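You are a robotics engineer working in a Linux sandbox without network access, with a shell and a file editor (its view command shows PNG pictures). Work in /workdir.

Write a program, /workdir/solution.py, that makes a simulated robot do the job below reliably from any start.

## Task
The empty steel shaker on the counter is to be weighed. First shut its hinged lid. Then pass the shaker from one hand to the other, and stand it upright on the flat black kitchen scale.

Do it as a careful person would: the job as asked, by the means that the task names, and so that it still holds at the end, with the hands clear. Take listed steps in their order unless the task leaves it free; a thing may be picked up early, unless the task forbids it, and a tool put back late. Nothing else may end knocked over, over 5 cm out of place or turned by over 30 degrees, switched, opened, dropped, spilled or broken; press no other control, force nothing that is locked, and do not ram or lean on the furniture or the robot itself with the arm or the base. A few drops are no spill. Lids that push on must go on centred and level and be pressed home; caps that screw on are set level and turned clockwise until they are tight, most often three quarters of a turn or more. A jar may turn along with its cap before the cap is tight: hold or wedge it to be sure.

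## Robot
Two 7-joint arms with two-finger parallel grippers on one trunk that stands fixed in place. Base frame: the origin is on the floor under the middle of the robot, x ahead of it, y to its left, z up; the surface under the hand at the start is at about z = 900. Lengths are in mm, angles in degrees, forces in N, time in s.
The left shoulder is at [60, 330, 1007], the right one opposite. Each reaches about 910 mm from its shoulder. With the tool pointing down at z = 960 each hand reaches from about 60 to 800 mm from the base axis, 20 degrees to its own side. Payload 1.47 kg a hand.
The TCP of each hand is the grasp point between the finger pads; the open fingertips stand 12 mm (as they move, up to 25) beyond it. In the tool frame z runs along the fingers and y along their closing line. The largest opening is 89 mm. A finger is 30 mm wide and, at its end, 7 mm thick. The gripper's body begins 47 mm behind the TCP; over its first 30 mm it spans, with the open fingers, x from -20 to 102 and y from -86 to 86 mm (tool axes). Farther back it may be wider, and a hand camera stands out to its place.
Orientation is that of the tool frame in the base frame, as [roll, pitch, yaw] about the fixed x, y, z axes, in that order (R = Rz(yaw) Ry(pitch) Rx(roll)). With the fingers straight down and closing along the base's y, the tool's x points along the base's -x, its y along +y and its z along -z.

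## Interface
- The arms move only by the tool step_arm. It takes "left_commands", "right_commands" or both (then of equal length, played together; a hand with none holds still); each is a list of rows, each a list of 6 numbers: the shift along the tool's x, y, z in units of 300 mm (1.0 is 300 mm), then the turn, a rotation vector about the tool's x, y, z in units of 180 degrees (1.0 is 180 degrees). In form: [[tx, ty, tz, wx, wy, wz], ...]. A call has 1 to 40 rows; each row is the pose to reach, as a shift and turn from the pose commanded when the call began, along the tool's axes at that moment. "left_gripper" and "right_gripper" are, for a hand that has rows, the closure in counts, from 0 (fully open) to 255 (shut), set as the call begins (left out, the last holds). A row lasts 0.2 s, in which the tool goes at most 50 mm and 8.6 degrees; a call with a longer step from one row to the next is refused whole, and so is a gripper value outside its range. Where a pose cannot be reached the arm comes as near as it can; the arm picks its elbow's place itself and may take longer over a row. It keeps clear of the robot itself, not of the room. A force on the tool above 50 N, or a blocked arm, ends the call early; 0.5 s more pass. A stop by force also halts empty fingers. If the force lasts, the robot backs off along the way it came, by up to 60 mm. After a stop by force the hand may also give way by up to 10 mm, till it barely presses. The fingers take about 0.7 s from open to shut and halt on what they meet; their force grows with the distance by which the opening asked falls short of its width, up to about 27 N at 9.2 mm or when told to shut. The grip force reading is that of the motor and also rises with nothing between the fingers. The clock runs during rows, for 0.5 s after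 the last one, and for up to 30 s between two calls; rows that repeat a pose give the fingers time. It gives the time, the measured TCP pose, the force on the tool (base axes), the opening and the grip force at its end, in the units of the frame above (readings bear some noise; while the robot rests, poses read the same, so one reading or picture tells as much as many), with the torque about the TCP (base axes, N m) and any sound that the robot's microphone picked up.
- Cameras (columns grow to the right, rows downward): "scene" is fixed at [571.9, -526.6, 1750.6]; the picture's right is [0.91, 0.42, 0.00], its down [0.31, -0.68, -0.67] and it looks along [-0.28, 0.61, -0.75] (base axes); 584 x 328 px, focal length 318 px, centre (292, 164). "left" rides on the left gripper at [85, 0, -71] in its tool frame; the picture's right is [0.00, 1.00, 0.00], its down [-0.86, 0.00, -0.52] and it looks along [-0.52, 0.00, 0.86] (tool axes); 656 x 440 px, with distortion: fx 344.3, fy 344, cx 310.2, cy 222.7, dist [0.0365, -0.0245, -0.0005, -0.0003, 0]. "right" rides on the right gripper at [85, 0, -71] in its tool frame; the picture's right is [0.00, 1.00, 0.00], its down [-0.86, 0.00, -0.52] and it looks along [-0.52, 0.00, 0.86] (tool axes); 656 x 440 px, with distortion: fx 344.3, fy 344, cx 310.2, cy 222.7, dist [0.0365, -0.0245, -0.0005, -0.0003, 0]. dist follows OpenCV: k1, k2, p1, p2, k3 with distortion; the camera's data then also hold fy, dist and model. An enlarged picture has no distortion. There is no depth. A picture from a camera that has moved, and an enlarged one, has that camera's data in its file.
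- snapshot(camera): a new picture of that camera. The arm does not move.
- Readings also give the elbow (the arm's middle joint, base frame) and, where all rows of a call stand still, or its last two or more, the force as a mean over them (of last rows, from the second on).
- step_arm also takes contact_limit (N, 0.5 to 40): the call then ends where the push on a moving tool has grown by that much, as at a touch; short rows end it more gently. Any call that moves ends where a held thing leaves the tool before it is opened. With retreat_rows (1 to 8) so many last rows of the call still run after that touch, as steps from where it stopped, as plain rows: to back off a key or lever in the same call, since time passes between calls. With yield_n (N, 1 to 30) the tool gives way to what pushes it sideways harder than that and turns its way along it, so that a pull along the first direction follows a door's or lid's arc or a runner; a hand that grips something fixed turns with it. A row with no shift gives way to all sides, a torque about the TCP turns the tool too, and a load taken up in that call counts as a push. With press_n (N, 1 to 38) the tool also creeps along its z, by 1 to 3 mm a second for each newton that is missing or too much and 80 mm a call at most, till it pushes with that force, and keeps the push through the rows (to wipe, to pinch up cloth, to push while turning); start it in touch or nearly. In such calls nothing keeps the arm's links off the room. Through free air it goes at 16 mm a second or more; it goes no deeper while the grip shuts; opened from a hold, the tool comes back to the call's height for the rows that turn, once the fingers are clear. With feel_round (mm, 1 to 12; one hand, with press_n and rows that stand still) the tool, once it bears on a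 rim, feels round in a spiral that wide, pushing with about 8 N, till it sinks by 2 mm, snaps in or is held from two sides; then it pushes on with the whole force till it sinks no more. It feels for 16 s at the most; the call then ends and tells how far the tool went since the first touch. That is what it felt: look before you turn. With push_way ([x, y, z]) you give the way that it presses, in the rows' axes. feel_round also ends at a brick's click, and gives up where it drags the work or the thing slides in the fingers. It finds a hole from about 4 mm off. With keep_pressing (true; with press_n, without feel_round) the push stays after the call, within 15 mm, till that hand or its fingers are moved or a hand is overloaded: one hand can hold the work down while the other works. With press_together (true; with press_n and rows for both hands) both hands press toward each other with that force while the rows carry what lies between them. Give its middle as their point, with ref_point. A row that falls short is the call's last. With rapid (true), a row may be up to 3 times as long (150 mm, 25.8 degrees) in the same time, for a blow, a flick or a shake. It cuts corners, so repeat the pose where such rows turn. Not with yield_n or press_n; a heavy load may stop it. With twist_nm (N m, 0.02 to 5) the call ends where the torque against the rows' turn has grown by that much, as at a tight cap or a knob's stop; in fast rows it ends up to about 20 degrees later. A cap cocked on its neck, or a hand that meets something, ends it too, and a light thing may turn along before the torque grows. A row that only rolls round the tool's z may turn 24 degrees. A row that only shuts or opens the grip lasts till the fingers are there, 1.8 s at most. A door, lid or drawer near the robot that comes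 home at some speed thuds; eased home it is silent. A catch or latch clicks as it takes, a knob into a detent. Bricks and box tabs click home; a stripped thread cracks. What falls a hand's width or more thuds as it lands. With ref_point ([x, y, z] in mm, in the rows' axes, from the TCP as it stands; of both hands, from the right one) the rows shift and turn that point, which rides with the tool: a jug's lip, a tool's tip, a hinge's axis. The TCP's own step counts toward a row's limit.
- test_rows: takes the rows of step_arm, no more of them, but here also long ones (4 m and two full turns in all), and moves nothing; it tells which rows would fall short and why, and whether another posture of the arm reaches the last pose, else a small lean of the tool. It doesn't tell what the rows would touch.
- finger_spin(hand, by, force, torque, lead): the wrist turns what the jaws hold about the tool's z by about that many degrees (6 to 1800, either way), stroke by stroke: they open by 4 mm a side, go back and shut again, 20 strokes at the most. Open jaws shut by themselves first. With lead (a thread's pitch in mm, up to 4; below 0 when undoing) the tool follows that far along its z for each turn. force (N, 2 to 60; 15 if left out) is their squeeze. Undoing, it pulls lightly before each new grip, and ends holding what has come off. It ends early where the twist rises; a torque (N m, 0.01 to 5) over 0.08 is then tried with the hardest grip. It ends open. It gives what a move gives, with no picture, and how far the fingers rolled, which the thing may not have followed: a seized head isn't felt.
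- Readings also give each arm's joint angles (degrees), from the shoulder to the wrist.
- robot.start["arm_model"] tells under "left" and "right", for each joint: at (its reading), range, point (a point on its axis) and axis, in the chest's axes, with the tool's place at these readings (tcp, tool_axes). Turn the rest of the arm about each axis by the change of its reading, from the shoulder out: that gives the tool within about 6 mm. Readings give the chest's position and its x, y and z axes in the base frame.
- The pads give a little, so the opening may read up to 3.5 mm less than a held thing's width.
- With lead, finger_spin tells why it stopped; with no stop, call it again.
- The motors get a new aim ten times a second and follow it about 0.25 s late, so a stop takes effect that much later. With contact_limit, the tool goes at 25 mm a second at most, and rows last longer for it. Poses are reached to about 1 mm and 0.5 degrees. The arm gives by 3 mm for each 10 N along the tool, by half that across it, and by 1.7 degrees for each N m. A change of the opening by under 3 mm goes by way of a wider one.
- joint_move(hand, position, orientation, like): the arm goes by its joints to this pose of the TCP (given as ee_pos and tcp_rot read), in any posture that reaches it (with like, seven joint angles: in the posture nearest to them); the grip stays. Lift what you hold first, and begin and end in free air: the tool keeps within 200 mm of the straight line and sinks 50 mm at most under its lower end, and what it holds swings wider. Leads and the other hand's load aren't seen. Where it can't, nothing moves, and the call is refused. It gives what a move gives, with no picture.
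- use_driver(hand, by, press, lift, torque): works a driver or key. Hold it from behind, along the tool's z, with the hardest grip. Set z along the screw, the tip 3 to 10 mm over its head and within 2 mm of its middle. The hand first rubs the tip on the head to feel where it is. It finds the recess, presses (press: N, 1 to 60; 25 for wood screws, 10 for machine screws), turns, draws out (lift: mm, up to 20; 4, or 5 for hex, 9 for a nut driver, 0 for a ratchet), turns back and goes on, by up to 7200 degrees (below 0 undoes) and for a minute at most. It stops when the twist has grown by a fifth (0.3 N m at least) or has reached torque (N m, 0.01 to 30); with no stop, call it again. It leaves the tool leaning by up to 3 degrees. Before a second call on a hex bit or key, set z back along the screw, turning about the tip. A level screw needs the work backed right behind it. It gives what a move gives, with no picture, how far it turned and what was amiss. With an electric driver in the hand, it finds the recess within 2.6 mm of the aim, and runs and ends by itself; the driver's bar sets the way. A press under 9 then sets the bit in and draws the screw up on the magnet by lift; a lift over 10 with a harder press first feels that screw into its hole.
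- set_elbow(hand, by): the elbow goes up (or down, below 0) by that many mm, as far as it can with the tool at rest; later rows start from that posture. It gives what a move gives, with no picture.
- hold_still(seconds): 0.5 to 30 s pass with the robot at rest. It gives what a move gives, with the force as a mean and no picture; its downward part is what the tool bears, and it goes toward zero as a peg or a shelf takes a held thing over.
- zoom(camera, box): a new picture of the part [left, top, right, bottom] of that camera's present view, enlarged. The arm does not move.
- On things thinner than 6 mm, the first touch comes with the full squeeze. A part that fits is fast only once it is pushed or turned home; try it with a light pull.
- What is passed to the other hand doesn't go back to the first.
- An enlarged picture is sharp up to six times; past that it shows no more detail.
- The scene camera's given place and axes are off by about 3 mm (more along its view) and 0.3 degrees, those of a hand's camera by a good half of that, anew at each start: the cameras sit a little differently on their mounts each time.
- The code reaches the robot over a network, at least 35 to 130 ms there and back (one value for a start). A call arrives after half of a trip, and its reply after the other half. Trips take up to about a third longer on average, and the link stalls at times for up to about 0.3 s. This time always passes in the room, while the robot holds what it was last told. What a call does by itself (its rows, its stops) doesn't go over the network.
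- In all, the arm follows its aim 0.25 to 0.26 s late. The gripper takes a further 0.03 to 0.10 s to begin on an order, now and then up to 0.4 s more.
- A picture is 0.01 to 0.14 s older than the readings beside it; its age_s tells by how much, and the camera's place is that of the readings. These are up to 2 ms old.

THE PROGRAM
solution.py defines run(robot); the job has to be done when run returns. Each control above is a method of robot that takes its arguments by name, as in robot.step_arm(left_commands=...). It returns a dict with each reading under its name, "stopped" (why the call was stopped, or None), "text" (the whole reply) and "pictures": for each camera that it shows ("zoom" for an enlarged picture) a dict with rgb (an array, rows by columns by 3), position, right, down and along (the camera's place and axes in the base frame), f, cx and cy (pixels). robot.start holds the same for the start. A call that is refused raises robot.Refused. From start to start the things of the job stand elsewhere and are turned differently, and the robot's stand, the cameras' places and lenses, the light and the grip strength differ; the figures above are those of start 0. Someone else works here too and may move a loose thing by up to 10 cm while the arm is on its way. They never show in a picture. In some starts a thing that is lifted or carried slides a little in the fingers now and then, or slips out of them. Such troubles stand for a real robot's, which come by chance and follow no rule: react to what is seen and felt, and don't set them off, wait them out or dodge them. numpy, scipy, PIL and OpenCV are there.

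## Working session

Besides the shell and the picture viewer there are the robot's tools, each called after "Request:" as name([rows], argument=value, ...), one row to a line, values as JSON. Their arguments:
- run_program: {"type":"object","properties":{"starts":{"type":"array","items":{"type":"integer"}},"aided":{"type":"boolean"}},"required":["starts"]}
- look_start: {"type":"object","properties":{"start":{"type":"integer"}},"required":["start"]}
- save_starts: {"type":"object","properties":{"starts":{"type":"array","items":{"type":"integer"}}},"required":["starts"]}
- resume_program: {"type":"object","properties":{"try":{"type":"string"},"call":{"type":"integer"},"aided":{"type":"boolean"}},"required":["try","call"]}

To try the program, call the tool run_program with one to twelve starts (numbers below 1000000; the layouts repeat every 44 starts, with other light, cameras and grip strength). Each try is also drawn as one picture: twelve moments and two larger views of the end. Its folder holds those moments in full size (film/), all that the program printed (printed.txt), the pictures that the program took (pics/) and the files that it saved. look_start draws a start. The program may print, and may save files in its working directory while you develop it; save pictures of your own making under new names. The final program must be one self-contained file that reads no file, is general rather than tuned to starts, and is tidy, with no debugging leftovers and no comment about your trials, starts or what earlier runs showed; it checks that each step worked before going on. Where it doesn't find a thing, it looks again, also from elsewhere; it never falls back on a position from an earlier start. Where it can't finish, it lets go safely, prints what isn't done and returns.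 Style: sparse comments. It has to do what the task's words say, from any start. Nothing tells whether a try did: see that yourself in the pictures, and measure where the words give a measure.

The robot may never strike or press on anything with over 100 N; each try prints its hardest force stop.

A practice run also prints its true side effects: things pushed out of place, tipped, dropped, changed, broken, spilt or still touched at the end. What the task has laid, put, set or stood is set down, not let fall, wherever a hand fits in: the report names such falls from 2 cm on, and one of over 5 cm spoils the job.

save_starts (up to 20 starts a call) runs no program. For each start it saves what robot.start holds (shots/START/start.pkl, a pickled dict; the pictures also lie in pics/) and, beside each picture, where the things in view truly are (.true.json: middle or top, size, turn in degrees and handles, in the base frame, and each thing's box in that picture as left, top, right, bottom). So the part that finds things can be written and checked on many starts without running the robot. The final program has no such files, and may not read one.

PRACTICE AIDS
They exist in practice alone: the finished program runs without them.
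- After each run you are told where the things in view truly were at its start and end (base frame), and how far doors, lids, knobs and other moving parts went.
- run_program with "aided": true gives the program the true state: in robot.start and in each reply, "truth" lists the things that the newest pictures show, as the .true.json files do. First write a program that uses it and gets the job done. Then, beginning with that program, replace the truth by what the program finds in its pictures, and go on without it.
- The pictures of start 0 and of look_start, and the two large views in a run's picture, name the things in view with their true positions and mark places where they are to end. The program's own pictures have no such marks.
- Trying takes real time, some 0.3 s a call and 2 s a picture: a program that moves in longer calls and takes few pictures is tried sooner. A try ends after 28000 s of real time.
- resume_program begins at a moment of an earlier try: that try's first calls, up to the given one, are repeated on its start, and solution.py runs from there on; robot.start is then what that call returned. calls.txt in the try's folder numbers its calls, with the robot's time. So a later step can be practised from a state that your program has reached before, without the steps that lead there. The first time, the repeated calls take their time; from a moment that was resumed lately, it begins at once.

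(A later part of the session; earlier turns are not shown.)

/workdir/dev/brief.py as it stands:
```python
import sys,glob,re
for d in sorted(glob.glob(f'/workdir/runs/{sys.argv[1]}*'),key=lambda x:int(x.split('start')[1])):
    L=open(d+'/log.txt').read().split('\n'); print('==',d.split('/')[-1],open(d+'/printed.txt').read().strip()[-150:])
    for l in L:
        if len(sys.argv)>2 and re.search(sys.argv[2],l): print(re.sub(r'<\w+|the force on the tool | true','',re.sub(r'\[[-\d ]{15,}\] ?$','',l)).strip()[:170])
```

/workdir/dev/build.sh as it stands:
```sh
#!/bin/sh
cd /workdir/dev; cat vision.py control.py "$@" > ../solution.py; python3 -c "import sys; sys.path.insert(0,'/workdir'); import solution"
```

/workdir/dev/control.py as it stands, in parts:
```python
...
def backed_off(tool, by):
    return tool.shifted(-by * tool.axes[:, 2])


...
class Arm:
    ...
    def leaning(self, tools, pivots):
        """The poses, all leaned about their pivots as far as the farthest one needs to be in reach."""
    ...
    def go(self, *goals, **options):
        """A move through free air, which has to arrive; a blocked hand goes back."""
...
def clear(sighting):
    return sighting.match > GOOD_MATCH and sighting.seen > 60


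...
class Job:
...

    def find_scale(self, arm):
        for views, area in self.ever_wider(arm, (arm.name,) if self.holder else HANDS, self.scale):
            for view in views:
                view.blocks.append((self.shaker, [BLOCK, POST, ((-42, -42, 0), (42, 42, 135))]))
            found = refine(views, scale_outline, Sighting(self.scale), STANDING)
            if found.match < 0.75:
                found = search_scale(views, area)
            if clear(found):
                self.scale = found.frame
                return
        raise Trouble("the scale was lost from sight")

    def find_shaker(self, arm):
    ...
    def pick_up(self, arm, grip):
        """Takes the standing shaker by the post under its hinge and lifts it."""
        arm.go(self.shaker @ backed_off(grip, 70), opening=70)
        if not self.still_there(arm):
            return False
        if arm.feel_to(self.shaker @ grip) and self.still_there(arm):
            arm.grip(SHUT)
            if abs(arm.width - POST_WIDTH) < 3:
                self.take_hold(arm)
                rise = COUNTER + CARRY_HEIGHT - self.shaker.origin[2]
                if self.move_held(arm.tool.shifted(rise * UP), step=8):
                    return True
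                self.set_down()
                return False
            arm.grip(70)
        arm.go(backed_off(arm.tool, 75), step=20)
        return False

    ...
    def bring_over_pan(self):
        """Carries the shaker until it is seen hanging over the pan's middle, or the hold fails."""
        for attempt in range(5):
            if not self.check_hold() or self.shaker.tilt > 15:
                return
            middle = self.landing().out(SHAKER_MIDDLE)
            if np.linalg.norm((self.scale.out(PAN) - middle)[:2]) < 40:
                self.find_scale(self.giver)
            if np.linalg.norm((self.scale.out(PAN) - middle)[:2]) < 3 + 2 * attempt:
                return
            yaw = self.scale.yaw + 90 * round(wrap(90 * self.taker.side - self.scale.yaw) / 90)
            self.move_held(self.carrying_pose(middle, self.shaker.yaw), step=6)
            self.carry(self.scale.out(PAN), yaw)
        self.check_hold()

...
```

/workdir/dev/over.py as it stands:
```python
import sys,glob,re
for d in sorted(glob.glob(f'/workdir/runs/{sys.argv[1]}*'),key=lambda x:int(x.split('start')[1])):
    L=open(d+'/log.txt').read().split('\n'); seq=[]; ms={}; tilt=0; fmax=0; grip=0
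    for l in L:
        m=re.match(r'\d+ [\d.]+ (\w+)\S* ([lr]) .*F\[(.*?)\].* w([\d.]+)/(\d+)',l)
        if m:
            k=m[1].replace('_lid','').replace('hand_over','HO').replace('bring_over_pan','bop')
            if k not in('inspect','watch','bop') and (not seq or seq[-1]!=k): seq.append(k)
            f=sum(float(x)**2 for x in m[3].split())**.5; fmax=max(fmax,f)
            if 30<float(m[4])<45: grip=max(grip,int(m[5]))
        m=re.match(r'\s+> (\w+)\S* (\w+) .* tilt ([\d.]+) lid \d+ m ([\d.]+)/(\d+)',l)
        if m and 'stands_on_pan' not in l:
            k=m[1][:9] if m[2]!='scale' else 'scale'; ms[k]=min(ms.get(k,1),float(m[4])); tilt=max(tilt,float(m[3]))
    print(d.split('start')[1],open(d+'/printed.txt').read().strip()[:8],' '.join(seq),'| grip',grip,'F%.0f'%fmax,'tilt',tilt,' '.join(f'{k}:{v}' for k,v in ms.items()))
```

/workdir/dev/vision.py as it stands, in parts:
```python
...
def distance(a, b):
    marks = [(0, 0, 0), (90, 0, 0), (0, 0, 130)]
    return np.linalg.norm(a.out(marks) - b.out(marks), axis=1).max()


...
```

Request:
run_program(starts=[45,46,47,49,51,52,53,54,57,58,59,60])

```text
start 45: the program ran to its end; ended at 119 s after 66 calls; force stops 0; side effects: none; picture: runs/013_start45/film.png
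truly, at the start (base frame, mm): shaker lid middle [493.0, 377.0, 1088.0], turned to 100.0 degrees (shut 0.0, open 100.0); steel shaker middle [502.0, 344.0, 965.0], turned 105.0 degrees; kitchen scale pan top [491.0, -150.0, 918.0], turned -90.0 degrees; kitchen scale tare button middle [387.0, -205.0, 919.0], slid to -0.0 (shut 0.0, open 2.0); kitchen scale middle [473.0, -150.0, 909.0], turned -90.0 degrees
truly, at the end (base frame, mm): shaker lid middle [492.0, -138.0, 1045.0], turned to -0.0 degrees (shut 0.0, open 100.0); steel shaker middle [492.0, -157.0, 983.0], turned -89.0 degrees; kitchen scale tare button middle [387.0, -205.0, 919.0], slid to -0.0 (shut 0.0, open 2.0); kitchen scale middle [473.0, -150.0, 909.0], turned -90.0 degrees; lane three send button middle [707.0, 170.0, 902.0], slid to -0.0 (shut 0.0, open 2.0); sponge middle [470.0, -610.0, 916.0]; lane five send button middle [729.0, -294.0, 902.0], slid to -0.0 (shut 0.0, open 2.0); lane four send button middle [711.0, -62.0, 902.0], slid to -0.0 (shut 0.0, open 2.0)
truly, parts that move: shaker lid turns from 0 (shut) to 100 (open) degrees: 100 at the start, -0 to 100 on the way, -0 at the end; kitchen scale tare button slides from 0 (shut) to 2 (open) mm: -0 at the start, -0 to -0 on the way, -0 at the end; lane five send button slides from 0 (shut) to 2 (open) mm: -0 at the start, -0 to -0 on the way, -0 at the end; lane two send button slides from 0 (shut) to 2 (open) mm: -0 at the start, -0 to -0 on the way, -0 at the end; lane three send button slides from 0 (shut) to 2 (open) mm: -0 at the start, -0 to -0 on the way, -0 at the end; lane one send button slides from 0 (shut) to 2 (open) mm: -0 at the start, -0 to -0 on the way, -0 at the end; lane four send button slides from 0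 (shut) to 2 (open) mm: -0 at the start, -0 to -0 on the way, -0 at the end
Done: the lid is shut, and the shaker has changed hands and stands on the scale.

start 46: the program ran to its end; ended at 111 s after 62 calls; force stops 0; side effects: none; picture: runs/013_start46/film.png
truly, at the start (base frame, mm): shaker lid middle [525.0, 278.0, 1088.0], turned to 100.0 degrees (shut 0.0, open 100.0); steel shaker middle [530.0, 245.0, 965.0], turned 98.0 degrees; kitchen scale pan top [458.0, -34.0, 918.0], turned -90.0 degrees; kitchen scale tare button middle [354.0, -89.0, 919.0], slid to -0.0 (shut 0.0, open 2.0); kitchen scale middle [440.0, -34.0, 909.0], turned -90.0 degrees
truly, at the end (base frame, mm): shaker lid middle [460.0, -12.0, 1045.0], turned to -0.0 degrees (shut 0.0, open 100.0); steel shaker middle [460.0, -32.0, 983.0], turned -91.0 degrees; kitchen scale tare button middle [354.0, -89.0, 919.0], slid to -0.0 (shut 0.0, open 2.0); kitchen scale middle [440.0, -34.0, 909.0], turned -90.0 degrees; lane three send button middle [607.0, 170.0, 902.0], slid to -0.0 (shut 0.0, open 2.0); lane five send button middle [629.0, -294.0, 902.0], slid to -0.0 (shut 0.0, open 2.0); lane two send button middle [621.0, 402.0, 902.0], slid to -0.0 (shut 0.0, open 2.0); lane four send button middle [611.0, -62.0, 902.0], slid to -0.0 (shut 0.0, open 2.0)
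truly, parts that move: shaker lid turns from 0 (shut) to 100 (open) degrees: 100 at the start, -0 to 100 on the way, -0 at the end; kitchen scale tare button slides from 0 (shut) to 2 (open) mm: -0 at the start, -0 to -0 on the way, -0 at the end; lane five send button slides from 0 (shut) to 2 (open) mm: -0 at the start, -0 to -0 on the way, -0 at the end; lane four send button slides from 0 (shut) to 2 (open) mm: -0 at the start, -0 to -0 on the way, -0 at the end; lane three send button slides from 0 (shut) to 2 (open) mm: -0 at the start, -0 to -0 on the way, -0 at the end; lane two send button slides from 0 (shut) to 2 (open) mm: -0 at the start, -0 to -0 on the way, -0 at the end; lane one send button slides from 0 (shut) to 2 (open) mm: -0 at the start, -0 to -0 on the way, -0 at the end
Done: the lid is shut, and the shaker has changed hands and stands on the scale.

start 47: the program ran to its end; ended at 126 s after 68 calls; force stops 0; side effects: none; picture: runs/013_start47/film.png
truly, at the start (base frame, mm): shaker lid middle [523.0, 335.0, 1088.0], turned to 100.0 degrees (shut 0.0, open 100.0); steel shaker middle [503.0, 307.0, 965.0], turned 54.0 degrees; kitchen scale pan top [508.0, 38.0, 918.0], turned -90.0 degrees; kitchen scale tare button middle [404.0, -17.0, 919.0], slid to -0.0 (shut 0.0, open 2.0); kitchen scale middle [490.0, 38.0, 909.0], turned -90.0 degrees
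truly, at the end (base frame, mm): shaker lid middle [509.0, 61.0, 1045.0], turned to -0.0 degrees (shut 0.0, open 100.0); steel shaker middle [509.0, 41.0, 983.0], turned -91.0 degrees; kitchen scale tare button middle [404.0, -17.0, 919.0], slid to -0.0 (shut 0.0, open 2.0); kitchen scale middle [490.0, 38.0, 909.0], turned -90.0 degrees; lane three send button middle [657.0, 220.0, 902.0], slid to -0.0 (shut 0.0, open 2.0); lane two send button middle [671.0, 452.0, 902.0], slid to -0.0 (shut 0.0, open 2.0); lane five send button middle [679.0, -244.0, 902.0], slid to -0.0 (shut 0.0, open 2.0); lane four send button middle [661.0, -12.0, 902.0], slid to -0.0 (shut 0.0, open 2.0)
truly, parts that move: shaker lid turns from 0 (shut) to 100 (open) degrees: 100 at the start, -0 to 100 on the way, -0 at the end; kitchen scale tare button slides from 0 (shut) to 2 (open) mm: -0 at the start, -0 to -0 on the way, -0 at the end; lane five send button slides from 0 (shut) to 2 (open) mm: -0 at the start, -0 to -0 on the way, -0 at the end; lane four send button slides from 0 (shut) to 2 (open) mm: -0 at the start, -0 to -0 on the way, -0 at the end; lane three send button slides from 0 (shut) to 2 (open) mm: -0 at the start, -0 to -0 on the way, -0 at the end; lane two send button slides from 0 (shut) to 2 (open) mm: -0 at the start, -0 to -0 on the way, -0 at the end; lane one send button slides from 0 (shut) to 2 (open) mm: -0 at the start, -0 to -0 on the way, -0 at the end
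Done: the lid is shut, and the shaker has changed hands and stands on the scale.

start 49: the program ran to its end; ended at 169 s after 108 calls; force stops 0; side effects: none; picture: runs/013_start49/film.png
truly, at the start (base frame, mm): shaker lid middle [456.0, 301.0, 1088.0], turned to 100.0 degrees (shut 0.0, open 100.0); steel shaker middle [431.0, 278.0, 965.0], turned 42.0 degrees; kitchen scale pan top [508.0, -169.0, 918.0], turned -90.0 degrees; kitchen scale tare button middle [404.0, -224.0, 919.0], slid to -0.0 (shut 0.0, open 2.0); kitchen scale middle [490.0, -169.0, 909.0], turned -90.0 degrees; sponge middle [420.0, -560.0, 916.0]
truly, at the end (base frame, mm): shaker lid middle [508.0, -153.0, 1045.0], turned to -0.0 degrees (shut 0.0, open 100.0); steel shaker middle [508.0, -173.0, 983.0], turned -90.0 degrees; kitchen scale tare button middle [404.0, -224.0, 919.0], slid to -0.0 (shut 0.0, open 2.0); kitchen scale middle [490.0, -169.0, 909.0], turned -90.0 degrees; sponge middle [420.0, -560.0, 916.0]; lane three send button middle [657.0, 220.0, 902.0], slid to -0.0 (shut 0.0, open 2.0); lane four send button middle [661.0, -11.0, 902.0], slid to -0.0 (shut 0.0, open 2.0); lane five send button middle [679.0, -244.0, 902.0], slid to -0.0 (shut 0.0, open 2.0); lane six send button middle [713.0, -477.0, 902.0], slid to -0.0 (shut 0.0, open 2.0)
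truly, parts that move: shaker lid turns from 0 (shut) to 100 (open) degrees: 100 at the start, -0 to 100 on the way, -0 at the end; kitchen scale tare button slides from 0 (shut) to 2 (open) mm: -0 at the start, -0 to -0 on the way, -0 at the end; lane five send button slides from 0 (shut) to 2 (open) mm: -0 at the start, -0 to -0 on the way, -0 at the end; lane six send button slides from 0 (shut) to 2 (open) mm: -0 at the start, -0 to -0 on the way, -0 at the end; lane three send button slides from 0 (shut) to 2 (open) mm: -0 at the start, -0 to -0 on the way, -0 at the end; lane two send button slides from 0 (shut) to 2 (open) mm: -0 at the start, -0 to -0 on the way, -0 at the end; lane four send button slides from 0 (shut) to 2 (open) mm: -0 at the start, -0 to -0 on the way, -0 at the end
Done: the lid is shut, and the shaker has changed hands and stands on the scale.

start 51: the program ran to its end; ended at 119 s after 66 calls; force stops 0; side effects: none; picture: runs/013_start51/film.png
truly, at the start (base frame, mm): shaker lid middle [396.0, 171.0, 1088.0], turned to 100.0 degrees (shut 0.0, open 100.0); steel shaker middle [430.0, 175.0, 965.0], turned -175.0 degrees; kitchen scale pan top [508.0, -275.0, 918.0], turned -90.0 degrees; kitchen scale tare button middle [404.0, -330.0, 919.0], slid to -0.0 (shut 0.0, open 2.0); kitchen scale middle [490.0, -275.0, 909.0], turned -90.0 degrees
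truly, at the end (base frame, mm): shaker lid middle [510.0, -261.0, 1045.0], turned to -0.0 degrees (shut 0.0, open 100.0); steel shaker middle [510.0, -281.0, 983.0], turned -89.0 degrees; sponge middle [420.0, -560.0, 916.0]; kitchen scale tare button middle [404.0, -330.0, 919.0], slid to -0.0 (shut 0.0, open 2.0); kitchen scale middle [490.0, -275.0, 909.0], turned -90.0 degrees; lane four send button middle [661.0, -12.0, 902.0], slid to -0.0 (shut 0.0, open 2.0); lane three send button middle [657.0, 220.0, 902.0], slid to -0.0 (shut 0.0, open 2.0); lane six send button middle [713.0, -477.0, 902.0], slid to -0.0 (shut 0.0, open 2.0); coaster middle [450.0, -770.0, 915.0], turned -76.0 degrees; coaster middle [450.0, -770.0, 909.0], turned -83.0 degrees; lane five send button middle [679.0, -244.0, 902.0], slid to -0.0 (shut 0.0, open 2.0); coaster middle [450.0, -770.0, 903.0], turned -90.0 degrees
truly, parts that move: shaker lid turns from 0 (shut) to 100 (open) degrees: 100 at the start, -0 to 100 on the way, -0 at the end; kitchen scale tare button slides from 0 (shut) to 2 (open) mm: -0 at the start, -0 to -0 on the way, -0 at the end; lane six send button slides from 0 (shut) to 2 (open) mm: -0 at the start, -0 to -0 on the way, -0 at the end; lane five send button slides from 0 (shut) to 2 (open) mm: -0 at the start, -0 to -0 on the way, -0 at the end; lane three send button slides from 0 (shut) to 2 (open) mm: -0 at the start, -0 to -0 on the way, -0 at the end; lane four send button slides from 0 (shut) to 2 (open) mm: -0 at the start, -0 to -0 on the way, -0 at the end; lane two send button slides from 0 (shut) to 2 (open) mm: -0 at the start, -0 to -0 on the way, -0 at the end
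Done: the lid is shut, and the shaker has changed hands and stands on the scale.

start 52: the program ran to its end; ended at 111 s after 66 calls; force stops 0; side effects: none; picture: runs/013_start52/film.png
truly, at the start (base frame, mm): shaker lid middle [393.0, 418.0, 1088.0], turned to 100.0 degrees (shut 0.0, open 100.0); steel shaker middle [383.0, 385.0, 965.0], turned 74.0 degrees; kitchen scale pan top [458.0, 53.0, 918.0], turned -90.0 degrees; sponge middle [370.0, -560.0, 916.0]; kitchen scale middle [440.0, 53.0, 909.0], turned -90.0 degrees; kitchen scale tare button middle [354.0, -2.0, 919.0], slid to -0.0 (shut 0.0, open 2.0)
truly, at the end (base frame, mm): shaker lid middle [458.0, 72.0, 1045.0], turned to -0.0 degrees (shut 0.0, open 100.0); steel shaker middle [458.0, 53.0, 983.0], turned -90.0 degrees; kitchen scale tare button middle [354.0, -2.0, 919.0], slid to -0.0 (shut 0.0, open 2.0); kitchen scale middle [440.0, 53.0, 909.0], turned -90.0 degrees; lane two send button middle [621.0, 452.0, 902.0], slid to -0.0 (shut 0.0, open 2.0); lane three send button middle [607.0, 220.0, 902.0], slid to -0.0 (shut 0.0, open 2.0); lane four send button middle [611.0, -11.0, 902.0], slid to -0.0 (shut 0.0, open 2.0); lane five send button middle [629.0, -244.0, 902.0], slid to -0.0 (shut 0.0, open 2.0)
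truly, parts that move: shaker lid turns from 0 (shut) to 100 (open) degrees: 100 at the start, -0 to 100 on the way, -0 at the end; kitchen scale tare button slides from 0 (shut) to 2 (open) mm: -0 at the start, -0 to -0 on the way, -0 at the end; lane four send button slides from 0 (shut) to 2 (open) mm: -0 at the start, -0 to -0 on the way, -0 at the end; lane five send button slides from 0 (shut) to 2 (open) mm: -0 at the start, -0 to -0 on the way, -0 at the end; lane two send button slides from 0 (shut) to 2 (open) mm: -0 at the start, -0 to -0 on the way, -0 at the end; lane three send button slides from 0 (shut) to 2 (open) mm: -0 at the start, -0 to -0 on the way, -0 at the end; lane one send button slides from 0 (shut) to 2 (open) mm: -0 at the start, -0 to -0 on the way, -0 at the end
Done: the lid is shut, and the shaker has changed hands and stands on the scale.

start 53: the program ran to its end; ended at 120 s after 68 calls; force stops 0; side effects: none; picture: runs/013_start53/film.png
truly, at the start (base frame, mm): shaker lid middle [423.0, 99.0, 1088.0], turned to 100.0 degrees (shut 0.0, open 100.0); steel shaker middle [452.0, 81.0, 965.0], turned 149.0 degrees; kitchen scale pan top [558.0, -95.0, 918.0], turned -90.0 degrees; kitchen scale tare button middle [454.0, -150.0, 919.0], slid to -0.0 (shut 0.0, open 2.0); kitchen scale middle [540.0, -95.0, 909.0], turned -90.0 degrees
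truly, at the end (base frame, mm): shaker lid middle [557.0, -74.0, 1045.0], turned to -0.0 degrees (shut 0.0, open 100.0); steel shaker middle [557.0, -94.0, 983.0], turned -90.0 degrees; kitchen scale tare button middle [454.0, -150.0, 919.0], slid to -0.0 (shut 0.0, open 2.0); kitchen scale middle [540.0, -95.0, 909.0], turned -90.0 degrees; lane three send button middle [707.0, 120.0, 902.0], slid to -0.0 (shut 0.0, open 2.0); lane five send button middle [729.0, -344.0, 902.0], slid to -0.0 (shut 0.0, open 2.0); lane four send button middle [711.0, -112.0, 902.0], slid to -0.0 (shut 0.0, open 2.0); lane two send button middle [721.0, 352.0, 902.0], slid to -0.0 (shut 0.0, open 2.0)
truly, parts that move: shaker lid turns from 0 (shut) to 100 (open) degrees: 100 at the start, -0 to 100 on the way, -0 at the end; kitchen scale tare button slides from 0 (shut) to 2 (open) mm: -0 at the start, -0 to -0 on the way, -0 at the end; lane five send button slides from 0 (shut) to 2 (open) mm: -0 at the start, -0 to -0 on the way, -0 at the end; lane four send button slides from 0 (shut) to 2 (open) mm: -0 at the start, -0 to -0 on the way, -0 at the end; lane three send button slides from 0 (shut) to 2 (open) mm: -0 at the start, -0 to -0 on the way, -0 at the end; lane two send button slides from 0 (shut) to 2 (open) mm: -0 at the start, -0 to -0 on the way, -0 at the end
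Done: the lid is shut, and the shaker has changed hands and stands on the scale.

start 54: the program ran to its end; ended at 109 s after 60 calls; force stops 0; side effects: none; picture: runs/013_start54/film.png
truly, at the start (base frame, mm): shaker lid middle [335.0, 62.0, 1088.0], turned to 100.0 degrees (shut 0.0, open 100.0); steel shaker middle [346.0, 30.0, 965.0], turned 109.0 degrees; kitchen scale pan top [458.0, -261.0, 918.0], turned -90.0 degrees; lane three send button middle [607.0, 170.0, 902.0], slid to -0.0 (shut 0.0, open 2.0); kitchen scale tare button middle [354.0, -316.0, 919.0], slid to -0.0 (shut 0.0, open 2.0)
truly, at the end (base frame, mm): shaker lid middle [460.0, -240.0, 1045.0], turned to -0.0 degrees (shut 0.0, open 100.0); steel shaker middle [460.0, -259.0, 983.0], turned -90.0 degrees; kitchen scale tare button middle [354.0, -316.0, 919.0], slid to -0.0 (shut 0.0, open 2.0); sponge middle [370.0, -610.0, 916.0]; kitchen scale middle [440.0, -261.0, 909.0], turned -90.0 degrees; lane three send button middle [607.0, 170.0, 902.0], slid to -0.0 (shut 0.0, open 2.0); lane four send button middle [611.0, -62.0, 902.0], slid to -0.0 (shut 0.0, open 2.0); lane six send button middle [663.0, -527.0, 902.0], slid to -0.0 (shut 0.0, open 2.0); lane five send button middle [629.0, -294.0, 902.0], slid to -0.0 (shut 0.0, open 2.0)
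truly, parts that move: shaker lid turns from 0 (shut) to 100 (open) degrees: 100 at the start, -0 to 100 on the way, -0 at the end; lane three send button slides from 0 (shut) to 2 (open) mm: -0 at the start, -0 to -0 on the way, -0 at the end; kitchen scale tare button slides from 0 (shut) to 2 (open) mm: -0 at the start, -0 to -0 on the way, -0 at the end; lane six send button slides from 0 (shut) to 2 (open) mm: -0 at the start, -0 to -0 on the way, -0 at the end; lane five send button slides from 0 (shut) to 2 (open) mm: -0 at the start, -0 to -0 on the way, -0 at the end; lane four send button slides from 0 (shut) to 2 (open) mm: -0 at the start, -0 to -0 on the way, -0 at the end
Done: the lid is shut, and the shaker has changed hands and stands on the scale.

start 57: the program ran to its end; ended at 109 s after 66 calls; force stops 1, the hardest at 50 N; side effects: none; picture: runs/013_start57/film.png
truly, at the start (base frame, mm): shaker lid middle [442.0, 138.0, 1088.0], turned to 100.0 degrees (shut 0.0, open 100.0); steel shaker middle [467.0, 115.0, 965.0], turned 138.0 degrees; kitchen scale pan top [422.0, -150.0, 918.0], turned -90.0 degrees; kitchen scale tare button middle [318.0, -205.0, 919.0], slid to -0.0 (shut 0.0, open 2.0); kitchen scale middle [404.0, -150.0, 909.0], turned -90.0 degrees
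truly, at the end (base frame, mm): shaker lid middle [424.0, -136.0, 1045.0], turned to -0.0 degrees (shut 0.0, open 100.0); steel shaker middle [424.0, -155.0, 983.0], turned -90.0 degrees; kitchen scale tare button middle [318.0, -205.0, 919.0], slid to -0.0 (shut 0.0, open 2.0); kitchen scale middle [404.0, -150.0, 909.0], turned -90.0 degrees; sponge middle [420.0, -610.0, 916.0]; lane three send button middle [657.0, 170.0, 902.0], slid to -0.0 (shut 0.0, open 2.0); lane five send button middle [679.0, -294.0, 902.0], slid to -0.0 (shut 0.0, open 2.0)
truly, parts that move: shaker lid turns from 0 (shut) to 100 (open) degrees: 100 at the start, -0 to 100 on the way, -0 at the end; kitchen scale tare button slides from 0 (shut) to 2 (open) mm: -0 at the start, -0 to -0 on the way, -0 at the end; lane five send button slides from 0 (shut) to 2 (open) mm: -0 at the start, -0 to -0 on the way, -0 at the end; lane three send button slides from 0 (shut) to 2 (open) mm: -0 at the start, -0 to -0 on the way, -0 at the end; lane four send button slides from 0 (shut) to 2 (open) mm: -0 at the start, -0 to -0 on the way, -0 at the end; lane two send button slides from 0 (shut) to 2 (open) mm: -0 at the start, -0 to -0 on the way, -0 at the end
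Done: the lid is shut, and the shaker has changed hands and stands on the scale.

start 58: the program ran to its end; ended at 113 s after 59 calls; force stops 0; side effects: none; picture: runs/013_start58/film.png
truly, at the start (base frame, mm): shaker lid middle [480.0, 414.0, 1088.0], turned to 100.0 degrees (shut 0.0, open 100.0); steel shaker middle [514.0, 416.0, 965.0], turned -176.0 degrees; kitchen scale pan top [558.0, -74.0, 918.0], turned -90.0 degrees; kitchen scale tare button middle [454.0, -129.0, 919.0], slid to -0.0 (shut 0.0, open 2.0); kitchen scale middle [540.0, -74.0, 909.0], turned -90.0 degrees
truly, at the end (base frame, mm): shaker lid middle [560.0, -55.0, 1045.0], turned to -0.0 degrees (shut 0.0, open 100.0); steel shaker middle [560.0, -74.0, 983.0], turned -90.0 degrees; kitchen scale tare button middle [454.0, -129.0, 919.0], slid to -0.0 (shut 0.0, open 2.0); kitchen scale middle [540.0, -74.0, 909.0], turned -90.0 degrees; lane three send button middle [707.0, 170.0, 902.0], slid to -0.0 (shut 0.0, open 2.0); lane five send button middle [729.0, -294.0, 902.0], slid to -0.0 (shut 0.0, open 2.0); lane four send button middle [711.0, -61.0, 902.0], slid to -0.0 (shut 0.0, open 2.0); lane two send button middle [721.0, 402.0, 902.0], slid to -0.0 (shut 0.0, open 2.0)
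truly, parts that move: shaker lid turns from 0 (shut) to 100 (open) degrees: 100 at the start, -0 to 100 on the way, -0 at the end; kitchen scale tare button slides from 0 (shut) to 2 (open) mm: -0 at the start, -0 to -0 on the way, -0 at the end; lane five send button slides from 0 (shut) to 2 (open) mm: -0 at the start, -0 to -0 on the way, -0 at the end; lane four send button slides from 0 (shut) to 2 (open) mm: -0 at the start, -0 to -0 on the way, -0 at the end; lane two send button slides from 0 (shut) to 2 (open) mm: -0 at the start, -0 to -0 on the way, -0 at the end; lane one send button slides from 0 (shut) to 2 (open) mm: -0 at the start, -0 to -0 on the way, -0 at the end; lane three send button slides from 0 (shut) to 2 (open) mm: -0 at the start, -0 to -0 on the way, -0 at the end; lane six send button slides from 0 (shut) to 2 (open) mm: -0 at the start, -0 to -0 on the way, -0 at the end
Done: the lid is shut, and the shaker has changed hands and stands on the scale.

start 59: the program ran to its end; ended at 135 s after 78 calls; force stops 0; side effects: none; picture: runs/013_start59/film.png
truly, at the start (base frame, mm): shaker lid middle [512.0, 270.0, 1088.0], turned to 100.0 degrees (shut 0.0, open 100.0); steel shaker middle [545.0, 279.0, 965.0], turned -165.0 degrees; kitchen scale pan top [603.0, -150.0, 918.0], turned -90.0 degrees; kitchen scale tare button middle [499.0, -205.0, 919.0], slid to -0.0 (shut 0.0, open 2.0)
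truly, at the end (base frame, mm): shaker lid middle [603.0, -131.0, 1045.0], turned to -0.0 degrees (shut 0.0, open 100.0); steel shaker middle [602.0, -150.0, 983.0], turned -91.0 degrees; kitchen scale tare button middle [499.0, -205.0, 919.0], slid to -0.0 (shut 0.0, open 2.0); lane three send button middle [707.0, 170.0, 902.0], slid to -0.0 (shut 0.0, open 2.0); kitchen scale middle [585.0, -150.0, 909.0], turned -90.0 degrees; lane five send button middle [729.0, -294.0, 902.0], slid to -0.0 (shut 0.0, open 2.0); sponge middle [470.0, -610.0, 916.0]; lane four send button middle [711.0, -62.0, 902.0], slid to -0.0 (shut 0.0, open 2.0); lane six send button middle [763.0, -527.0, 902.0], slid to -0.0 (shut 0.0, open 2.0); lane two send button middle [721.0, 402.0, 902.0], slid to -0.0 (shut 0.0, open 2.0)
truly, parts that move: shaker lid turns from 0 (shut) to 100 (open) degrees: 100 at the start, -0 to 100 on the way, -0 at the end; kitchen scale tare button slides from 0 (shut) to 2 (open) mm: -0 at the start, -0 to -0 on the way, -0 at the end; lane five send button slides from 0 (shut) to 2 (open) mm: -0 at the start, -0 to -0 on the way, -0 at the end; lane six send button slides from 0 (shut) to 2 (open) mm: -0 at the start, -0 to -0 on the way, -0 at the end; lane four send button slides from 0 (shut) to 2 (open) mm: -0 at the start, -0 to -0 on the way, -0 at the end; lane three send button slides from 0 (shut) to 2 (open) mm: -0 at the start, -0 to -0 on the way, -0 at the end; lane two send button slides from 0 (shut) to 2 (open) mm: -0 at the start, -0 to -0 on the way, -0 at the end
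Done: the lid is shut, and the shaker has changed hands and stands on the scale.

start 60: the program ran to its end; ended at 120 s after 68 calls; force stops 0; side effects: none; picture: runs/013_start60/film.png
truly, at the start (base frame, mm): shaker lid middle [408.0, 121.0, 1088.0], turned to 100.0 degrees (shut 0.0, open 100.0); steel shaker middle [430.0, 95.0, 965.0], turned 130.0 degrees; kitchen scale pan top [425.0, -150.0, 918.0], turned -90.0 degrees; kitchen scale tare button middle [321.0, -205.0, 919.0], slid to -0.0 (shut 0.0, open 2.0); kitchen scale middle [407.0, -150.0, 909.0], turned -90.0 degrees; lane three send button middle [607.0, 170.0, 902.0], slid to -0.0 (shut 0.0, open 2.0)
truly, at the end (base frame, mm): shaker lid middle [427.0, -132.0, 1045.0], turned to -0.0 degrees (shut 0.0, open 100.0); steel shaker middle [427.0, -151.0, 983.0], turned -91.0 degrees; kitchen scale tare button middle [321.0, -205.0, 919.0], slid to -0.0 (shut 0.0, open 2.0); kitchen scale middle [407.0, -150.0, 909.0], turned -90.0 degrees; lane three send button middle [607.0, 170.0, 902.0], slid to -0.0 (shut 0.0, open 2.0); lane five send button middle [629.0, -294.0, 902.0], slid to -0.0 (shut 0.0, open 2.0); sponge middle [370.0, -610.0, 916.0]; lane four send button middle [611.0, -62.0, 902.0], slid to -0.0 (shut 0.0, open 2.0); lane six send button middle [663.0, -527.0, 902.0], slid to -0.0 (shut 0.0, open 2.0)
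truly, parts that move: shaker lid turns from 0 (shut) to 100 (open) degrees: 100 at the start, -0 to 100 on the way, -0 at the end; kitchen scale tare button slides from 0 (shut) to 2 (open) mm: -0 at the start, -0 to -0 on the way, -0 at the end; lane three send button slides from 0 (shut) to 2 (open) mm: -0 at the start, -0 to -0 on the way, -0 at the end; lane five send button slides from 0 (shut) to 2 (open) mm: -0 at the start, -0 to -0 on the way, -0 at the end; lane six send button slides from 0 (shut) to 2 (open) mm: -0 at the start, -0 to -0 on the way, -0 at the end; lane four send button slides from 0 (shut) to 2 (open) mm: -0 at the start, -0 to -0 on the way, -0 at the end; lane two send button slides from 0 (shut) to 2 (open) mm: -0 at the start, -0 to -0 on the way, -0 at the end
Done: the lid is shut, and the shaker has changed hands and stands on the scale.
```

```bash
cd /workdir; python3 dev/over.py 013
```

```text
45 Done: th tip press pick_up carry HO reach_round HO carry set_down | grip 28 F11 tilt 3.0 survey:0.79 scale:0.8 find_shak:0.76 still_the:0.91 check_hol:0.77
46 Done: th tip press pick_up carry HO reach_round HO carry set_down | grip 28 F10 tilt 1.5 survey:0.81 scale:0.78 find_shak:0.85 still_the:0.91 check_hol:0.81
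47 Done: th tip press pick_up carry HO reach_round HO carry set_down | grip 23 F11 tilt 5.3 survey:0.84 scale:0.77 find_shak:0.87 still_the:0.97 check_hol:0.81
49 Done: th tip press pick_up carry set_down pick_up carry HO reach_round HO set_down pick_up carry set_down | grip 20 F11 tilt 20.7 survey:0.81 scale:0.77 find_shak:0.75 still_the:0.13 check_hol:0.82
51 Done: th tip press pick_up carry HO reach_round HO carry set_down | grip 28 F10 tilt 3.4 survey:0.82 scale:0.77 find_shak:0.83 still_the:0.99 check_hol:0.77
52 Done: th tip press pick_up carry HO reach_round HO carry set_down | grip 26 F36 tilt 5.3 survey:0.84 scale:0.81 find_shak:0.78 still_the:0.18 check_hol:0.77
53 Done: th tip press pick_up carry HO reach_round HO carry set_down | grip 22 F10 tilt 6.1 survey:0.79 scale:0.77 find_shak:0.72 still_the:0.95 check_hol:0.8
54 Done: th tip press pick_up carry HO reach_round HO carry set_down | grip 27 F11 tilt 6.2 survey:0.78 scale:0.81 find_shak:0.84 still_the:0.89 check_hol:0.81
57 Done: th tip press pick_up carry HO reach_round HO carry set_down | grip 28 F12 tilt 3.6 survey:0.8 scale:0.82 find_shak:0.87 still_the:0.95 check_hol:0.78
58 Done: th tip press pick_up carry HO reach_round HO carry set_down | grip 28 F10 tilt 2.6 survey:0.81 scale:0.81 find_shak:0.88 still_the:0.95 check_hol:0.81
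59 Done: th tip press pick_up carry set_down pick_up carry HO reach_round HO carry set_down | grip 28 F10 tilt 1.2 survey:0.75 scale:0.69 find_shak:0.86 still_the:0.94 check_hol:0.68
60 Done: th tip press pick_up carry HO reach_round HO carry set_down | grip 28 F10 tilt 2.7 survey:0.78 scale:0.87 find_shak:0.77 still_the:0.91 check_hol:0.81
```

```bash
cd /workdir; grep -n -B7 -A6 -E 'F\[[^]]*(2[0-9]|3[0-9])' runs/013_start52/log.txt | cut -d: -f2- | sed 's/<[a-z_]*//' | cut -c1-150; echo; grep -B3 'limit at' runs/013_start57/log.txt | sed 's/<[a-z_]*//'| cut -c1-170; echo; python3 dev/brief.py 013_start45 '.' | sed -n '/reach_round/,$p' | cut -c1-110
```

```text
13-11 31.8 press_lid l [361 314 1066] [-108 0 -0] F[-1 -1 7] T0.06 w0.2/20 [42 -41 -27 131 -17 86 -86] 
14-12 33.0 press_lid l [361 314 1066] [-108 0 -0] F[-1 -2 7] T0.05 w0.2/20 [42 -41 -27 131 -17 86 -86] 
15-13 34.2 press_lid l [361 314 1065] [-108 0 -0] F[-1 -2 9] T0.10 w0.2/20 [42 -41 -27 131 -17 86 -86] 
16-14 35.4 press_lid l [361 314 1064] [-108 0 -0] F[-0 -2 9] T0.07 w0.2/20 [42 -41 -27 132 -17 86 -86] 
17-15 36.5 press_lid l [362 313 1063] [-108 0 -0] F[-1 -2 10] T0.09 w0.2/20 [42 -41 -27 132 -17 86 -86] 
18-16 37.7 press_lid l [362 314 1062] [-108 0 -0] F[-1 -4 9] T0.07 w0.2/20 [42 -41 -27 132 -17 86 -86] 
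19-17 38.9 press_lid l [362 313 1062] [-108 0 -0] F[-2 -2 9] T0.05 w0.2/20 [42 -41 -27 132 -17 86 -86] 
18 40.0 press_lid l [359 315 1056] [-108 0 0] F[-10 -2 35] T0.50 w0.2/18 [42 -41 -27 133 -18 85 -86]  heard: click
21-19 41.4 press_lid l [365 314 1126] [-108 -0 -0] F[1 -1 0] T0.06 w0.2/18 [43 -37 -25 119 -15 94 -87] 
22-20 42.8 inspect l [372 352 1133] [-108 0 -0] F[0 1 1] T0.04 w88.8/0 [42 -37 -29 117 -17 96 -92] 
23-    > find_shaker search_shaker 1 [384.4 386.0 900.0] yaw 72.7 tilt 0.0 lid 0 m 0.88/232 
24-22 44.9 pick_up l [394 418 1080] [-107 0 0] F[-1 -0 0] T0.04 w69.6/0 [41 -37 -39 122 -22 88 -99] 
25-    > still_there refine 1 [380.2 385.6 900.0] yaw 64.3 tilt 0.0 lid 0 m 0.18/125 
26-24 46.6 inspect l [372 350 1135] [-107 0 -0] F[-1 -0 1] T0.04 w88.4/0 [42 -37 -29 116 -17 96 -91] 

17 45.0 press_lid l [525 65 1064] [-41 -0 -0] F[1 -0 9] T0.13 w0.0/23 [32 11 -3 87 1 82 -11] 
18 46.1 press_lid l [525 65 1063] [-41 -0 -0] F[1 -0 9] T0.14 w0.0/22 [32 11 -3 87 1 81 -11] 
19 47.2 press_lid l [525 65 1062] [-41 -0 -0] F[0 1 8] T0.11 w0.0/22 [32 11 -3 88 1 81 -11] 
20 48.6 press_lid l [524 66 1056] [-40 -0 0] F[1 -0 2] T0.01 w0.0/22 [32 11 -3 88 1 81 -11] STOP  the force on the tool passed its limit at 50 N (t heard: click

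37 84.3 reach_round r [476 -4 991] [-90 42 0] F[-0 1 1] T0.04 w88.5/0
38 85.4 reach_round r [475 -3 990] [-90 42 0] F[-0 -1 1] T0.04 w88.5/0
> check_hold track_shaker 2 [475.5 37.4 944.2] yaw -89.7 tilt 2.4 lid 0 m 0.97/169
41 87.6 hand_over r [475 -3 990] [-90 42 0] F[-1 0 -0] T0.13 w41.9/28
> check_hold track_shaker 2 [475.4 39.6 943.8] yaw -89.7 tilt 1.8 lid 0 m 0.97/125
44 89.2 hand_over l [476 7 1055] [91 0 0] F[1 -0 0] T0.05 w69.6/0
45 91.0 hand_over l [475 8 1129] [91 0 0] F[1 -0 -1] T0.03 w69.6/0
46 93.0 watch l [445 148 1190] [90 -10 -0] F[-0 -0 0] T0.04 w88.9/0
> check_hold track_shaker 2 [475.4 39.6 940.3] yaw -89.8 tilt 2.8 lid 0 m 0.83/292
49 94.7 bring_over_pan r [475 -4 988] [-90 44 -0] F[0 1 -4] T0.30 w41.9/28
50 102.9 carry r [493 -195 984] [-90 44 -0] F[0 0 -3] T0.29 w41.9/28
> check_hold track_shaker 2 [493.2 -147.9 940.2] yaw -90.1 tilt 3.0 lid 0 m 0.79/301
> find_scale scale 1 [491.7 -153.9 918.0] yaw 0.5 tilt 0.0 lid 0 m 0.95/144
54 104.7 bring_over_pan r [492 -192 988] [-90 40 -0] F[-0 1 -4] T0.35 w41.9/28
55 105.9 carry r [492 -198 989] [-89 41 -0] F[-0 -0 -4] T0.29 w41.9/28
> check_hold track_shaker 2 [492.7 -156.4 940.0] yaw -89.7 tilt 3.0 lid 0 m 0.77/299
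> find_scale scale 1 [491.7 -153.6 918.0] yaw 0.5 tilt 0.0 lid 0 m 0.94/144
59 110.9 set_down r [492 -202 965] [-89 42 0] F[-0 0 0] T0.07 w41.9/28 [1 -3 -3 127 47 66 64] STOP  changed by
60 112.0 set_down r [492 -202 965] [-89 42 0] F[-0 0 0] T0.01 w88.9/0
61 114.0 set_down r [491 -255 1025] [-90 42 0] F[0 0 -0] T0.03 w88.9/0
62 116.1 watch r [462 -347 1208] [-90 10 -0] F[-0 0 -1] T0.03 w88.9/0
> find_shaker search_shaker 2 [492.8 -159.9 900.0] yaw -89.9 tilt 0.0 lid 0 m 0.59/622
> find_shaker search_shaker 2 [492.4 -158.8 918.0] yaw -89.8 tilt 0.0 lid 0 m 0.82/623
> find_shaker track_shaker 2 [492.5 -160.4 919.1] yaw -89.9 tilt 0.6 lid 0 m 0.85/623
> find_scale scale 2 [491.6 -150.6 918.0] yaw 0.2 tilt 0.0 lid 0 m 0.89/289
```

```bash
cd /workdir; python3 dev/brief.py 013_start49 '.' | sed -n '/pick_up/,$p' | grep -v 'scale [12]\|watch\|918.0' | sed 's/ lid 0//; s/\[[-0-9 ]\{18,\}\]//; s/track_shaker//; s/search_shaker//' | cut -c1-92; python3 dev/brief.py 013_start59 'carry|set_down|check_hold' | head -5 | cut -c1-120
```

```text
22 45.8 pick_up l [457 302 1079] [-138 -0 0] F[1 -0 -0] T0.05 w70.3/0
> still_there refine 1 [440.3 285.5 900.0] yaw 37.5 tilt 0.0 m 0.13/110
24 47.7 inspect l [405 254 1134] [-138 0 0] F[0 0 0] T0.01 w88.7/0
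> find_shaker  1 [467.2 204.1 900.0] yaw 22.5 tilt 0.0 m 0.78/236
26 49.9 inspect l [435 191 1136] [-157 0 0] F[-1 -0 -0] T0.02 w88.7/0
> find_shaker  1 [467.5 203.1 900.0] yaw 22.3 tilt 0.0 m 0.85/228
28 51.8 pick_up l [500 215 1081] [-158 -0 -0] F[0 -1 -1] T0.03 w69.9/0
> still_there refine 1 [468.0 204.0 900.0] yaw 23.3 tilt 0.0 m 0.91/103
30 55.9 pick_up l [498 218 1009] [-157 0 0] F[1 0 0] T0.05 w69.9/0
31 57.1 pick_up l [499 217 1010] [-157 -0 -0] F[1 -1 -1] T0.02 w69.9/0
> still_there refine 1 [468.0 204.3 900.0] yaw 24.1 tilt 0.0 m 0.96/73
33 58.5 pick_up l [499 218 1010] [-156 0 -0] F[-1 -0 0] T0.07 w31.7/20
34 60.7 pick_up l [498 216 1052] [-157 -0 -0] F[1 -0 -9] T0.25 w31.7/20
36 70.8 carry l [489 -10 1052] [89 -0 -0] F[-0 -0 -8] T0.16 w31.7/20
> check_hold  2 [489.6 -1.0 936.1] yaw -90.5 tilt 17.3 m 0.82/339
> check_hold  2 [489.2 -1.2 935.4] yaw -90.7 tilt 16.7 m 0.84/337
42 80.2 set_down l [488 -43 1014] [89 -0 -0] F[0 -0 -7] T0.07 w31.7/20  STOP  changed by as 
43 81.8 set_down l [490 -46 1014] [90 0 0] F[1 -1 -8] T0.03 w31.7/20  STOP  changed by as mu
44 83.5 set_down l [488 -46 1015] [89 -0 -0] F[-2 -1 -8] T0.05 w31.7/20  STOP  changed by as
45 84.7 set_down l [487 -46 1015] [90 -1 -0] F[0 0 0] T0.01 w88.4/0
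46 86.8 set_down l [487 -45 1094] [90 -1 -0] F[-0 1 -0] T0.02 w88.4/0
47 88.4 inspect l [488 32 1135] [89 0 0] F[0 1 0] T0.03 w88.4/0
> find_shaker  1 [487.5 -10.6 900.0] yaw -91.3 tilt 0.0 m 0.75/235
49 90.6 pick_up l [487 -44 1081] [89 0 0] F[-0 1 -1] T0.05 w70.1/0
> still_there refine 1 [487.9 -10.0 900.0] yaw -89.3 tilt 0.0 m 0.90/108
51 94.6 pick_up l [489 -43 1009] [91 -0 -0] F[-0 -0 1] T0.02 w70.1/0
52 95.8 pick_up l [489 -43 1010] [91 -0 -0] F[-0 -0 -0] T0.01 w70.1/0
> still_there refine 1 [487.5 -10.3 900.0] yaw -90.3 tilt 0.0 m 0.96/75
54 97.7 pick_up l [489 -44 1011] [91 0 -0] F[-2 -0 2] T0.08 w32.1/20
55 99.9 pick_up l [489 -44 1051] [91 0 -0] F[-1 0 -9] T0.18 w32.1/20
57 102.2 carry l [490 -11 1053] [91 0 -0] F[-0 0 -9] T0.20 w32.1/20
> check_hold  2 [488.4 8.3 938.3] yaw -89.9 tilt 10.9 m 0.86/288
60 106.2 hand_over r [489 -72 1051] [-90 39 0] F[-1 1 -0] T0.03 w88.8/0
> check_hold  2 [488.3 2.7 936.5] yaw -89.4 tilt 14.1 m 0.90/261
63 110.6 reach_round r [488 -30 992] [-90 36 0] F[-0 0 1] T0.04 w88.8/0
64 111.9 reach_round r [489 -30 993] [-89 35 1] F[0 -1 0] T0.05 w88.8/0
> check_hold  2 [488.5 0.8 935.0] yaw -89.0 tilt 14.5 m 0.96/191
67 114.2 hand_over r [489 -29 992] [-89 35 1] F[3 0 1] T0.11 w42.1/20
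> check_hold  2 [488.1 2.4 934.3] yaw -89.0 tilt 13.9 m 0.95/141
70 116.1 hand_over l [490 -10 1054] [91 -0 -0] F[-0 -0 1] T0.01 w69.6/0
71 117.9 hand_over l [490 -12 1128] [91 -0 -0] F[-0 -1 -0] T0.04 w69.6/0
> check_hold  2 [488.5 1.9 926.5] yaw -88.8 tilt 20.7 m 0.84/264
75 126.2 set_down r [489 -50 955] [-89 36 1] F[-1 2 0] T0.08 w42.1/19  STOP  changed by as m
76 127.2 set_down r [489 -50 955] [-89 36 1] F[-1 1 1] T0.17 w42.1/20  STOP  changed by as m
77 128.3 set_down r [489 -51 956] [-89 35 1] F[-3 1 -1] T0.06 w42.1/20  STOP  changed by as 
78 129.5 set_down r [489 -52 956] [-90 35 1] F[-0 1 -1] T0.01 w88.8/0
79 131.7 set_down r [490 -98 1022] [-90 35 1] F[0 -0 0] T0.03 w88.8/0
> find_shaker  2 [486.9 -9.4 900.0] yaw -89.7 tilt 0.0 m 0.78/620
> find_shaker  2 [486.4 -8.1 901.2] yaw -89.3 tilt 0.6 m 0.76/617
85 138.2 pick_up r [488 -96 1068] [-90 35 0] F[-0 -0 -0] T0.01 w69.6/0
> still_there refine 2 [487.6 -10.4 900.0] yaw -89.5 tilt 0.0 m 0.79/571
88 142.5 pick_up r [487 -54 1014] [-89 35 0] F[-1 -0 0] T0.02 w69.6/0
89 143.7 pick_up r [489 -55 1012] [-90 35 0] F[1 -0 0] T0.05 w69.6/0
> still_there refine 2 [487.8 -10.6 900.0] yaw -89.3 tilt 0.0 m 0.77/475
92 145.3 pick_up r [489 -55 1012] [-90 35 0] F[1 -0 0] T0.08 w32.0/20
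93 147.5 pick_up r [489 -55 1054] [-90 35 0] F[-0 -1 -11] T0.32 w32.0/20
> check_hold  2 [487.8 -11.8 940.7] yaw -89.4 tilt 1.2 m 0.83/392
96 149.4 bring_over_pan r [488 -58 1052] [-90 36 0] F[-0 0 -10] T0.34 w32.0/20
97 156.4 carry r [507 -216 1054] [-90 36 -0] F[0 -1 -10] T0.29 w32.0/20
> check_hold  2 [506.4 -172.1 940.9] yaw -90.0 tilt 1.8 m 0.87/396
101 161.5 set_down r [508 -220 1031] [-90 37 -0] F[-0 -1 -7] T0.06 w32.0/20  STOP  changed b
102 163.3 set_down r [508 -219 1030] [-90 37 -0] F[1 -0 0] T0.02 w88.8/0
103 165.3 set_down r [506 -265 1096] [-90 36 -0] F[-0 0 0] T0.02 w88.8/0
> find_shaker  2 [507.0 -168.8 900.0] yaw -90.8 tilt 0.0 m 0.54/624
> find_shaker  2 [506.5 -174.1 918.7] yaw -90.9 tilt 0.4 m 0.83/624
== 013_start59 Done: the lid is shut, and the shaker has changed hands and stands on the scale.
31 70.7 carry l [507 156 1054] [48 -0 -1] F[1 1 3] T0.08 w35.0/0 [37 -1 -16 104 -1 76 70] STOP  changed by as much as wa
> check_hold track_shaker 2 [532.8 186.0 901.5] yaw -131.3 tilt 0.5 lid 0 m 0.68/354
35 73.4 set_down l [507 155 1055] [48 0 -1] F[2 -0 -0] T0.08 w30.3/28 [37 -1 -15 103 -1 76 70] STOP  changed by as much 
36 74.6 set_down l [507 155 1055] [48 0 -1] F[0 0 -0] T0.02 w88.9/0
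```

```bash
cd /workdir; python3 - <<'EOF'
p='dev/control.py'; s=open(p).read()
def rep(a,b,n=1):
    global s
    assert s.count(a)==n,(s.count(a),a)
    s=s.replace(a,b)
rep('''    def find_scale(self, arm):
''','''    def find_scale(self, arm, slack=0.0):
        """Finds the scale again; its known place stands if it is seen within slack of it."""
''')
rep('''            if clear(found):
                self.scale = found.frame
                return
''','''            if clear(found):
                if distance(found.frame, self.scale) > slack:
                    self.scale = found.frame
                return
''')
rep('self.find_scale(self.giver)','self.find_scale(self.giver, slack=8)')
rep('''        arm.go(self.shaker @ backed_off(grip, 70), opening=70)
''','''        poised = self.shaker @ backed_off(grip, 70)
        arm.go(*arm.leaning([poised], [poised.origin]), opening=70)
''')
open(p,'w').write(s)
EOF
dev/build.sh debug.py
```

```text
(no output)
```

Request:
save_starts(starts=[4400,4401,4402,4403,4404,4405,4406,4407,4408,4409,4410,4411,4412,4413,4414,4415,4416,4417,4418,4419])

```text
shots/4400: start.pkl, pics/000_scene.true.json, pics/000_right.true.json, pics/000_left.true.json
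shots/4401: start.pkl, pics/000_scene.true.json, pics/000_right.true.json, pics/000_left.true.json
shots/4402: start.pkl, pics/000_scene.true.json, pics/000_right.true.json, pics/000_left.true.json
shots/4403: start.pkl, pics/000_scene.true.json, pics/000_right.true.json, pics/000_left.true.json
shots/4404: start.pkl, pics/000_scene.true.json, pics/000_right.true.json, pics/000_left.true.json
shots/4405: start.pkl, pics/000_scene.true.json, pics/000_right.true.json, pics/000_left.true.json
shots/4406: start.pkl, pics/000_scene.true.json, pics/000_right.true.json, pics/000_left.true.json
shots/4407: start.pkl, pics/000_scene.true.json, pics/000_right.true.json, pics/000_left.true.json
shots/4408: start.pkl, pics/000_scene.true.json, pics/000_right.true.json, pics/000_left.true.json
shots/4409: start.pkl, pics/000_scene.true.json, pics/000_right.true.json, pics/000_left.true.json
shots/4410: start.pkl, pics/000_scene.true.json, pics/000_right.true.json, pics/000_left.true.json
shots/4411: start.pkl, pics/000_scene.true.json, pics/000_right.true.json, pics/000_left.true.json
shots/4412: start.pkl, pics/000_scene.true.json, pics/000_right.true.json, pics/000_left.true.json
shots/4413: start.pkl, pics/000_scene.true.json, pics/000_right.true.json, pics/000_left.true.json
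shots/4414: start.pkl, pics/000_scene.true.json, pics/000_right.true.json, pics/000_left.true.json
shots/4415: start.pkl, pics/000_scene.true.json, pics/000_right.true.json, pics/000_left.true.json
shots/4416: start.pkl, pics/000_scene.true.json, pics/000_right.true.json, pics/000_left.true.json
shots/4417: start.pkl, pics/000_scene.true.json, pics/000_right.true.json, pics/000_left.true.json
shots/4418: start.pkl, pics/000_scene.true.json, pics/000_right.true.json, pics/000_left.true.json
shots/4419: start.pkl, pics/000_scene.true.json, pics/000_right.true.json, pics/000_left.true.json
```

Request:
save_starts(starts=[44020,44021,44022,44023,44024,44025,44026,44027,44028,44029,44030,44031,440011,440012,440015,440010,440019,440021,440030,440025])

```text
shots/44020: start.pkl, pics/000_scene.true.json, pics/000_right.true.json, pics/000_left.true.json
shots/44021: start.pkl, pics/000_scene.true.json, pics/000_right.true.json, pics/000_left.true.json
shots/44022: start.pkl, pics/000_scene.true.json, pics/000_right.true.json, pics/000_left.true.json
shots/44023: start.pkl, pics/000_scene.true.json, pics/000_right.true.json, pics/000_left.true.json
shots/44024: start.pkl, pics/000_scene.true.json, pics/000_right.true.json, pics/000_left.true.json
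shots/44025: start.pkl, pics/000_scene.true.json, pics/000_right.true.json, pics/000_left.true.json
shots/44026: start.pkl, pics/000_scene.true.json, pics/000_right.true.json, pics/000_left.true.json
shots/44027: start.pkl, pics/000_scene.true.json, pics/000_right.true.json, pics/000_left.true.json
shots/44028: start.pkl, pics/000_scene.true.json, pics/000_right.true.json, pics/000_left.true.json
shots/44029: start.pkl, pics/000_scene.true.json, pics/000_right.true.json, pics/000_left.true.json
shots/44030: start.pkl, pics/000_scene.true.json, pics/000_right.true.json, pics/000_left.true.json
shots/44031: start.pkl, pics/000_scene.true.json, pics/000_right.true.json, pics/000_left.true.json
shots/440011: start.pkl, pics/000_scene.true.json, pics/000_right.true.json, pics/000_left.true.json
shots/440012: start.pkl, pics/000_scene.true.json, pics/000_right.true.json, pics/000_left.true.json
shots/440015: start.pkl, pics/000_scene.true.json, pics/000_right.true.json, pics/000_left.true.json
shots/440010: start.pkl, pics/000_scene.true.json, pics/000_right.true.json, pics/000_left.true.json
shots/440019: start.pkl, pics/000_scene.true.json, pics/000_right.true.json, pics/000_left.true.json
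shots/440021: start.pkl, pics/000_scene.true.json, pics/000_right.true.json, pics/000_left.true.json
shots/440030: start.pkl, pics/000_scene.true.json, pics/000_right.true.json, pics/000_left.true.json
shots/440025: start.pkl, pics/000_scene.true.json, pics/000_right.true.json, pics/000_left.true.json
```

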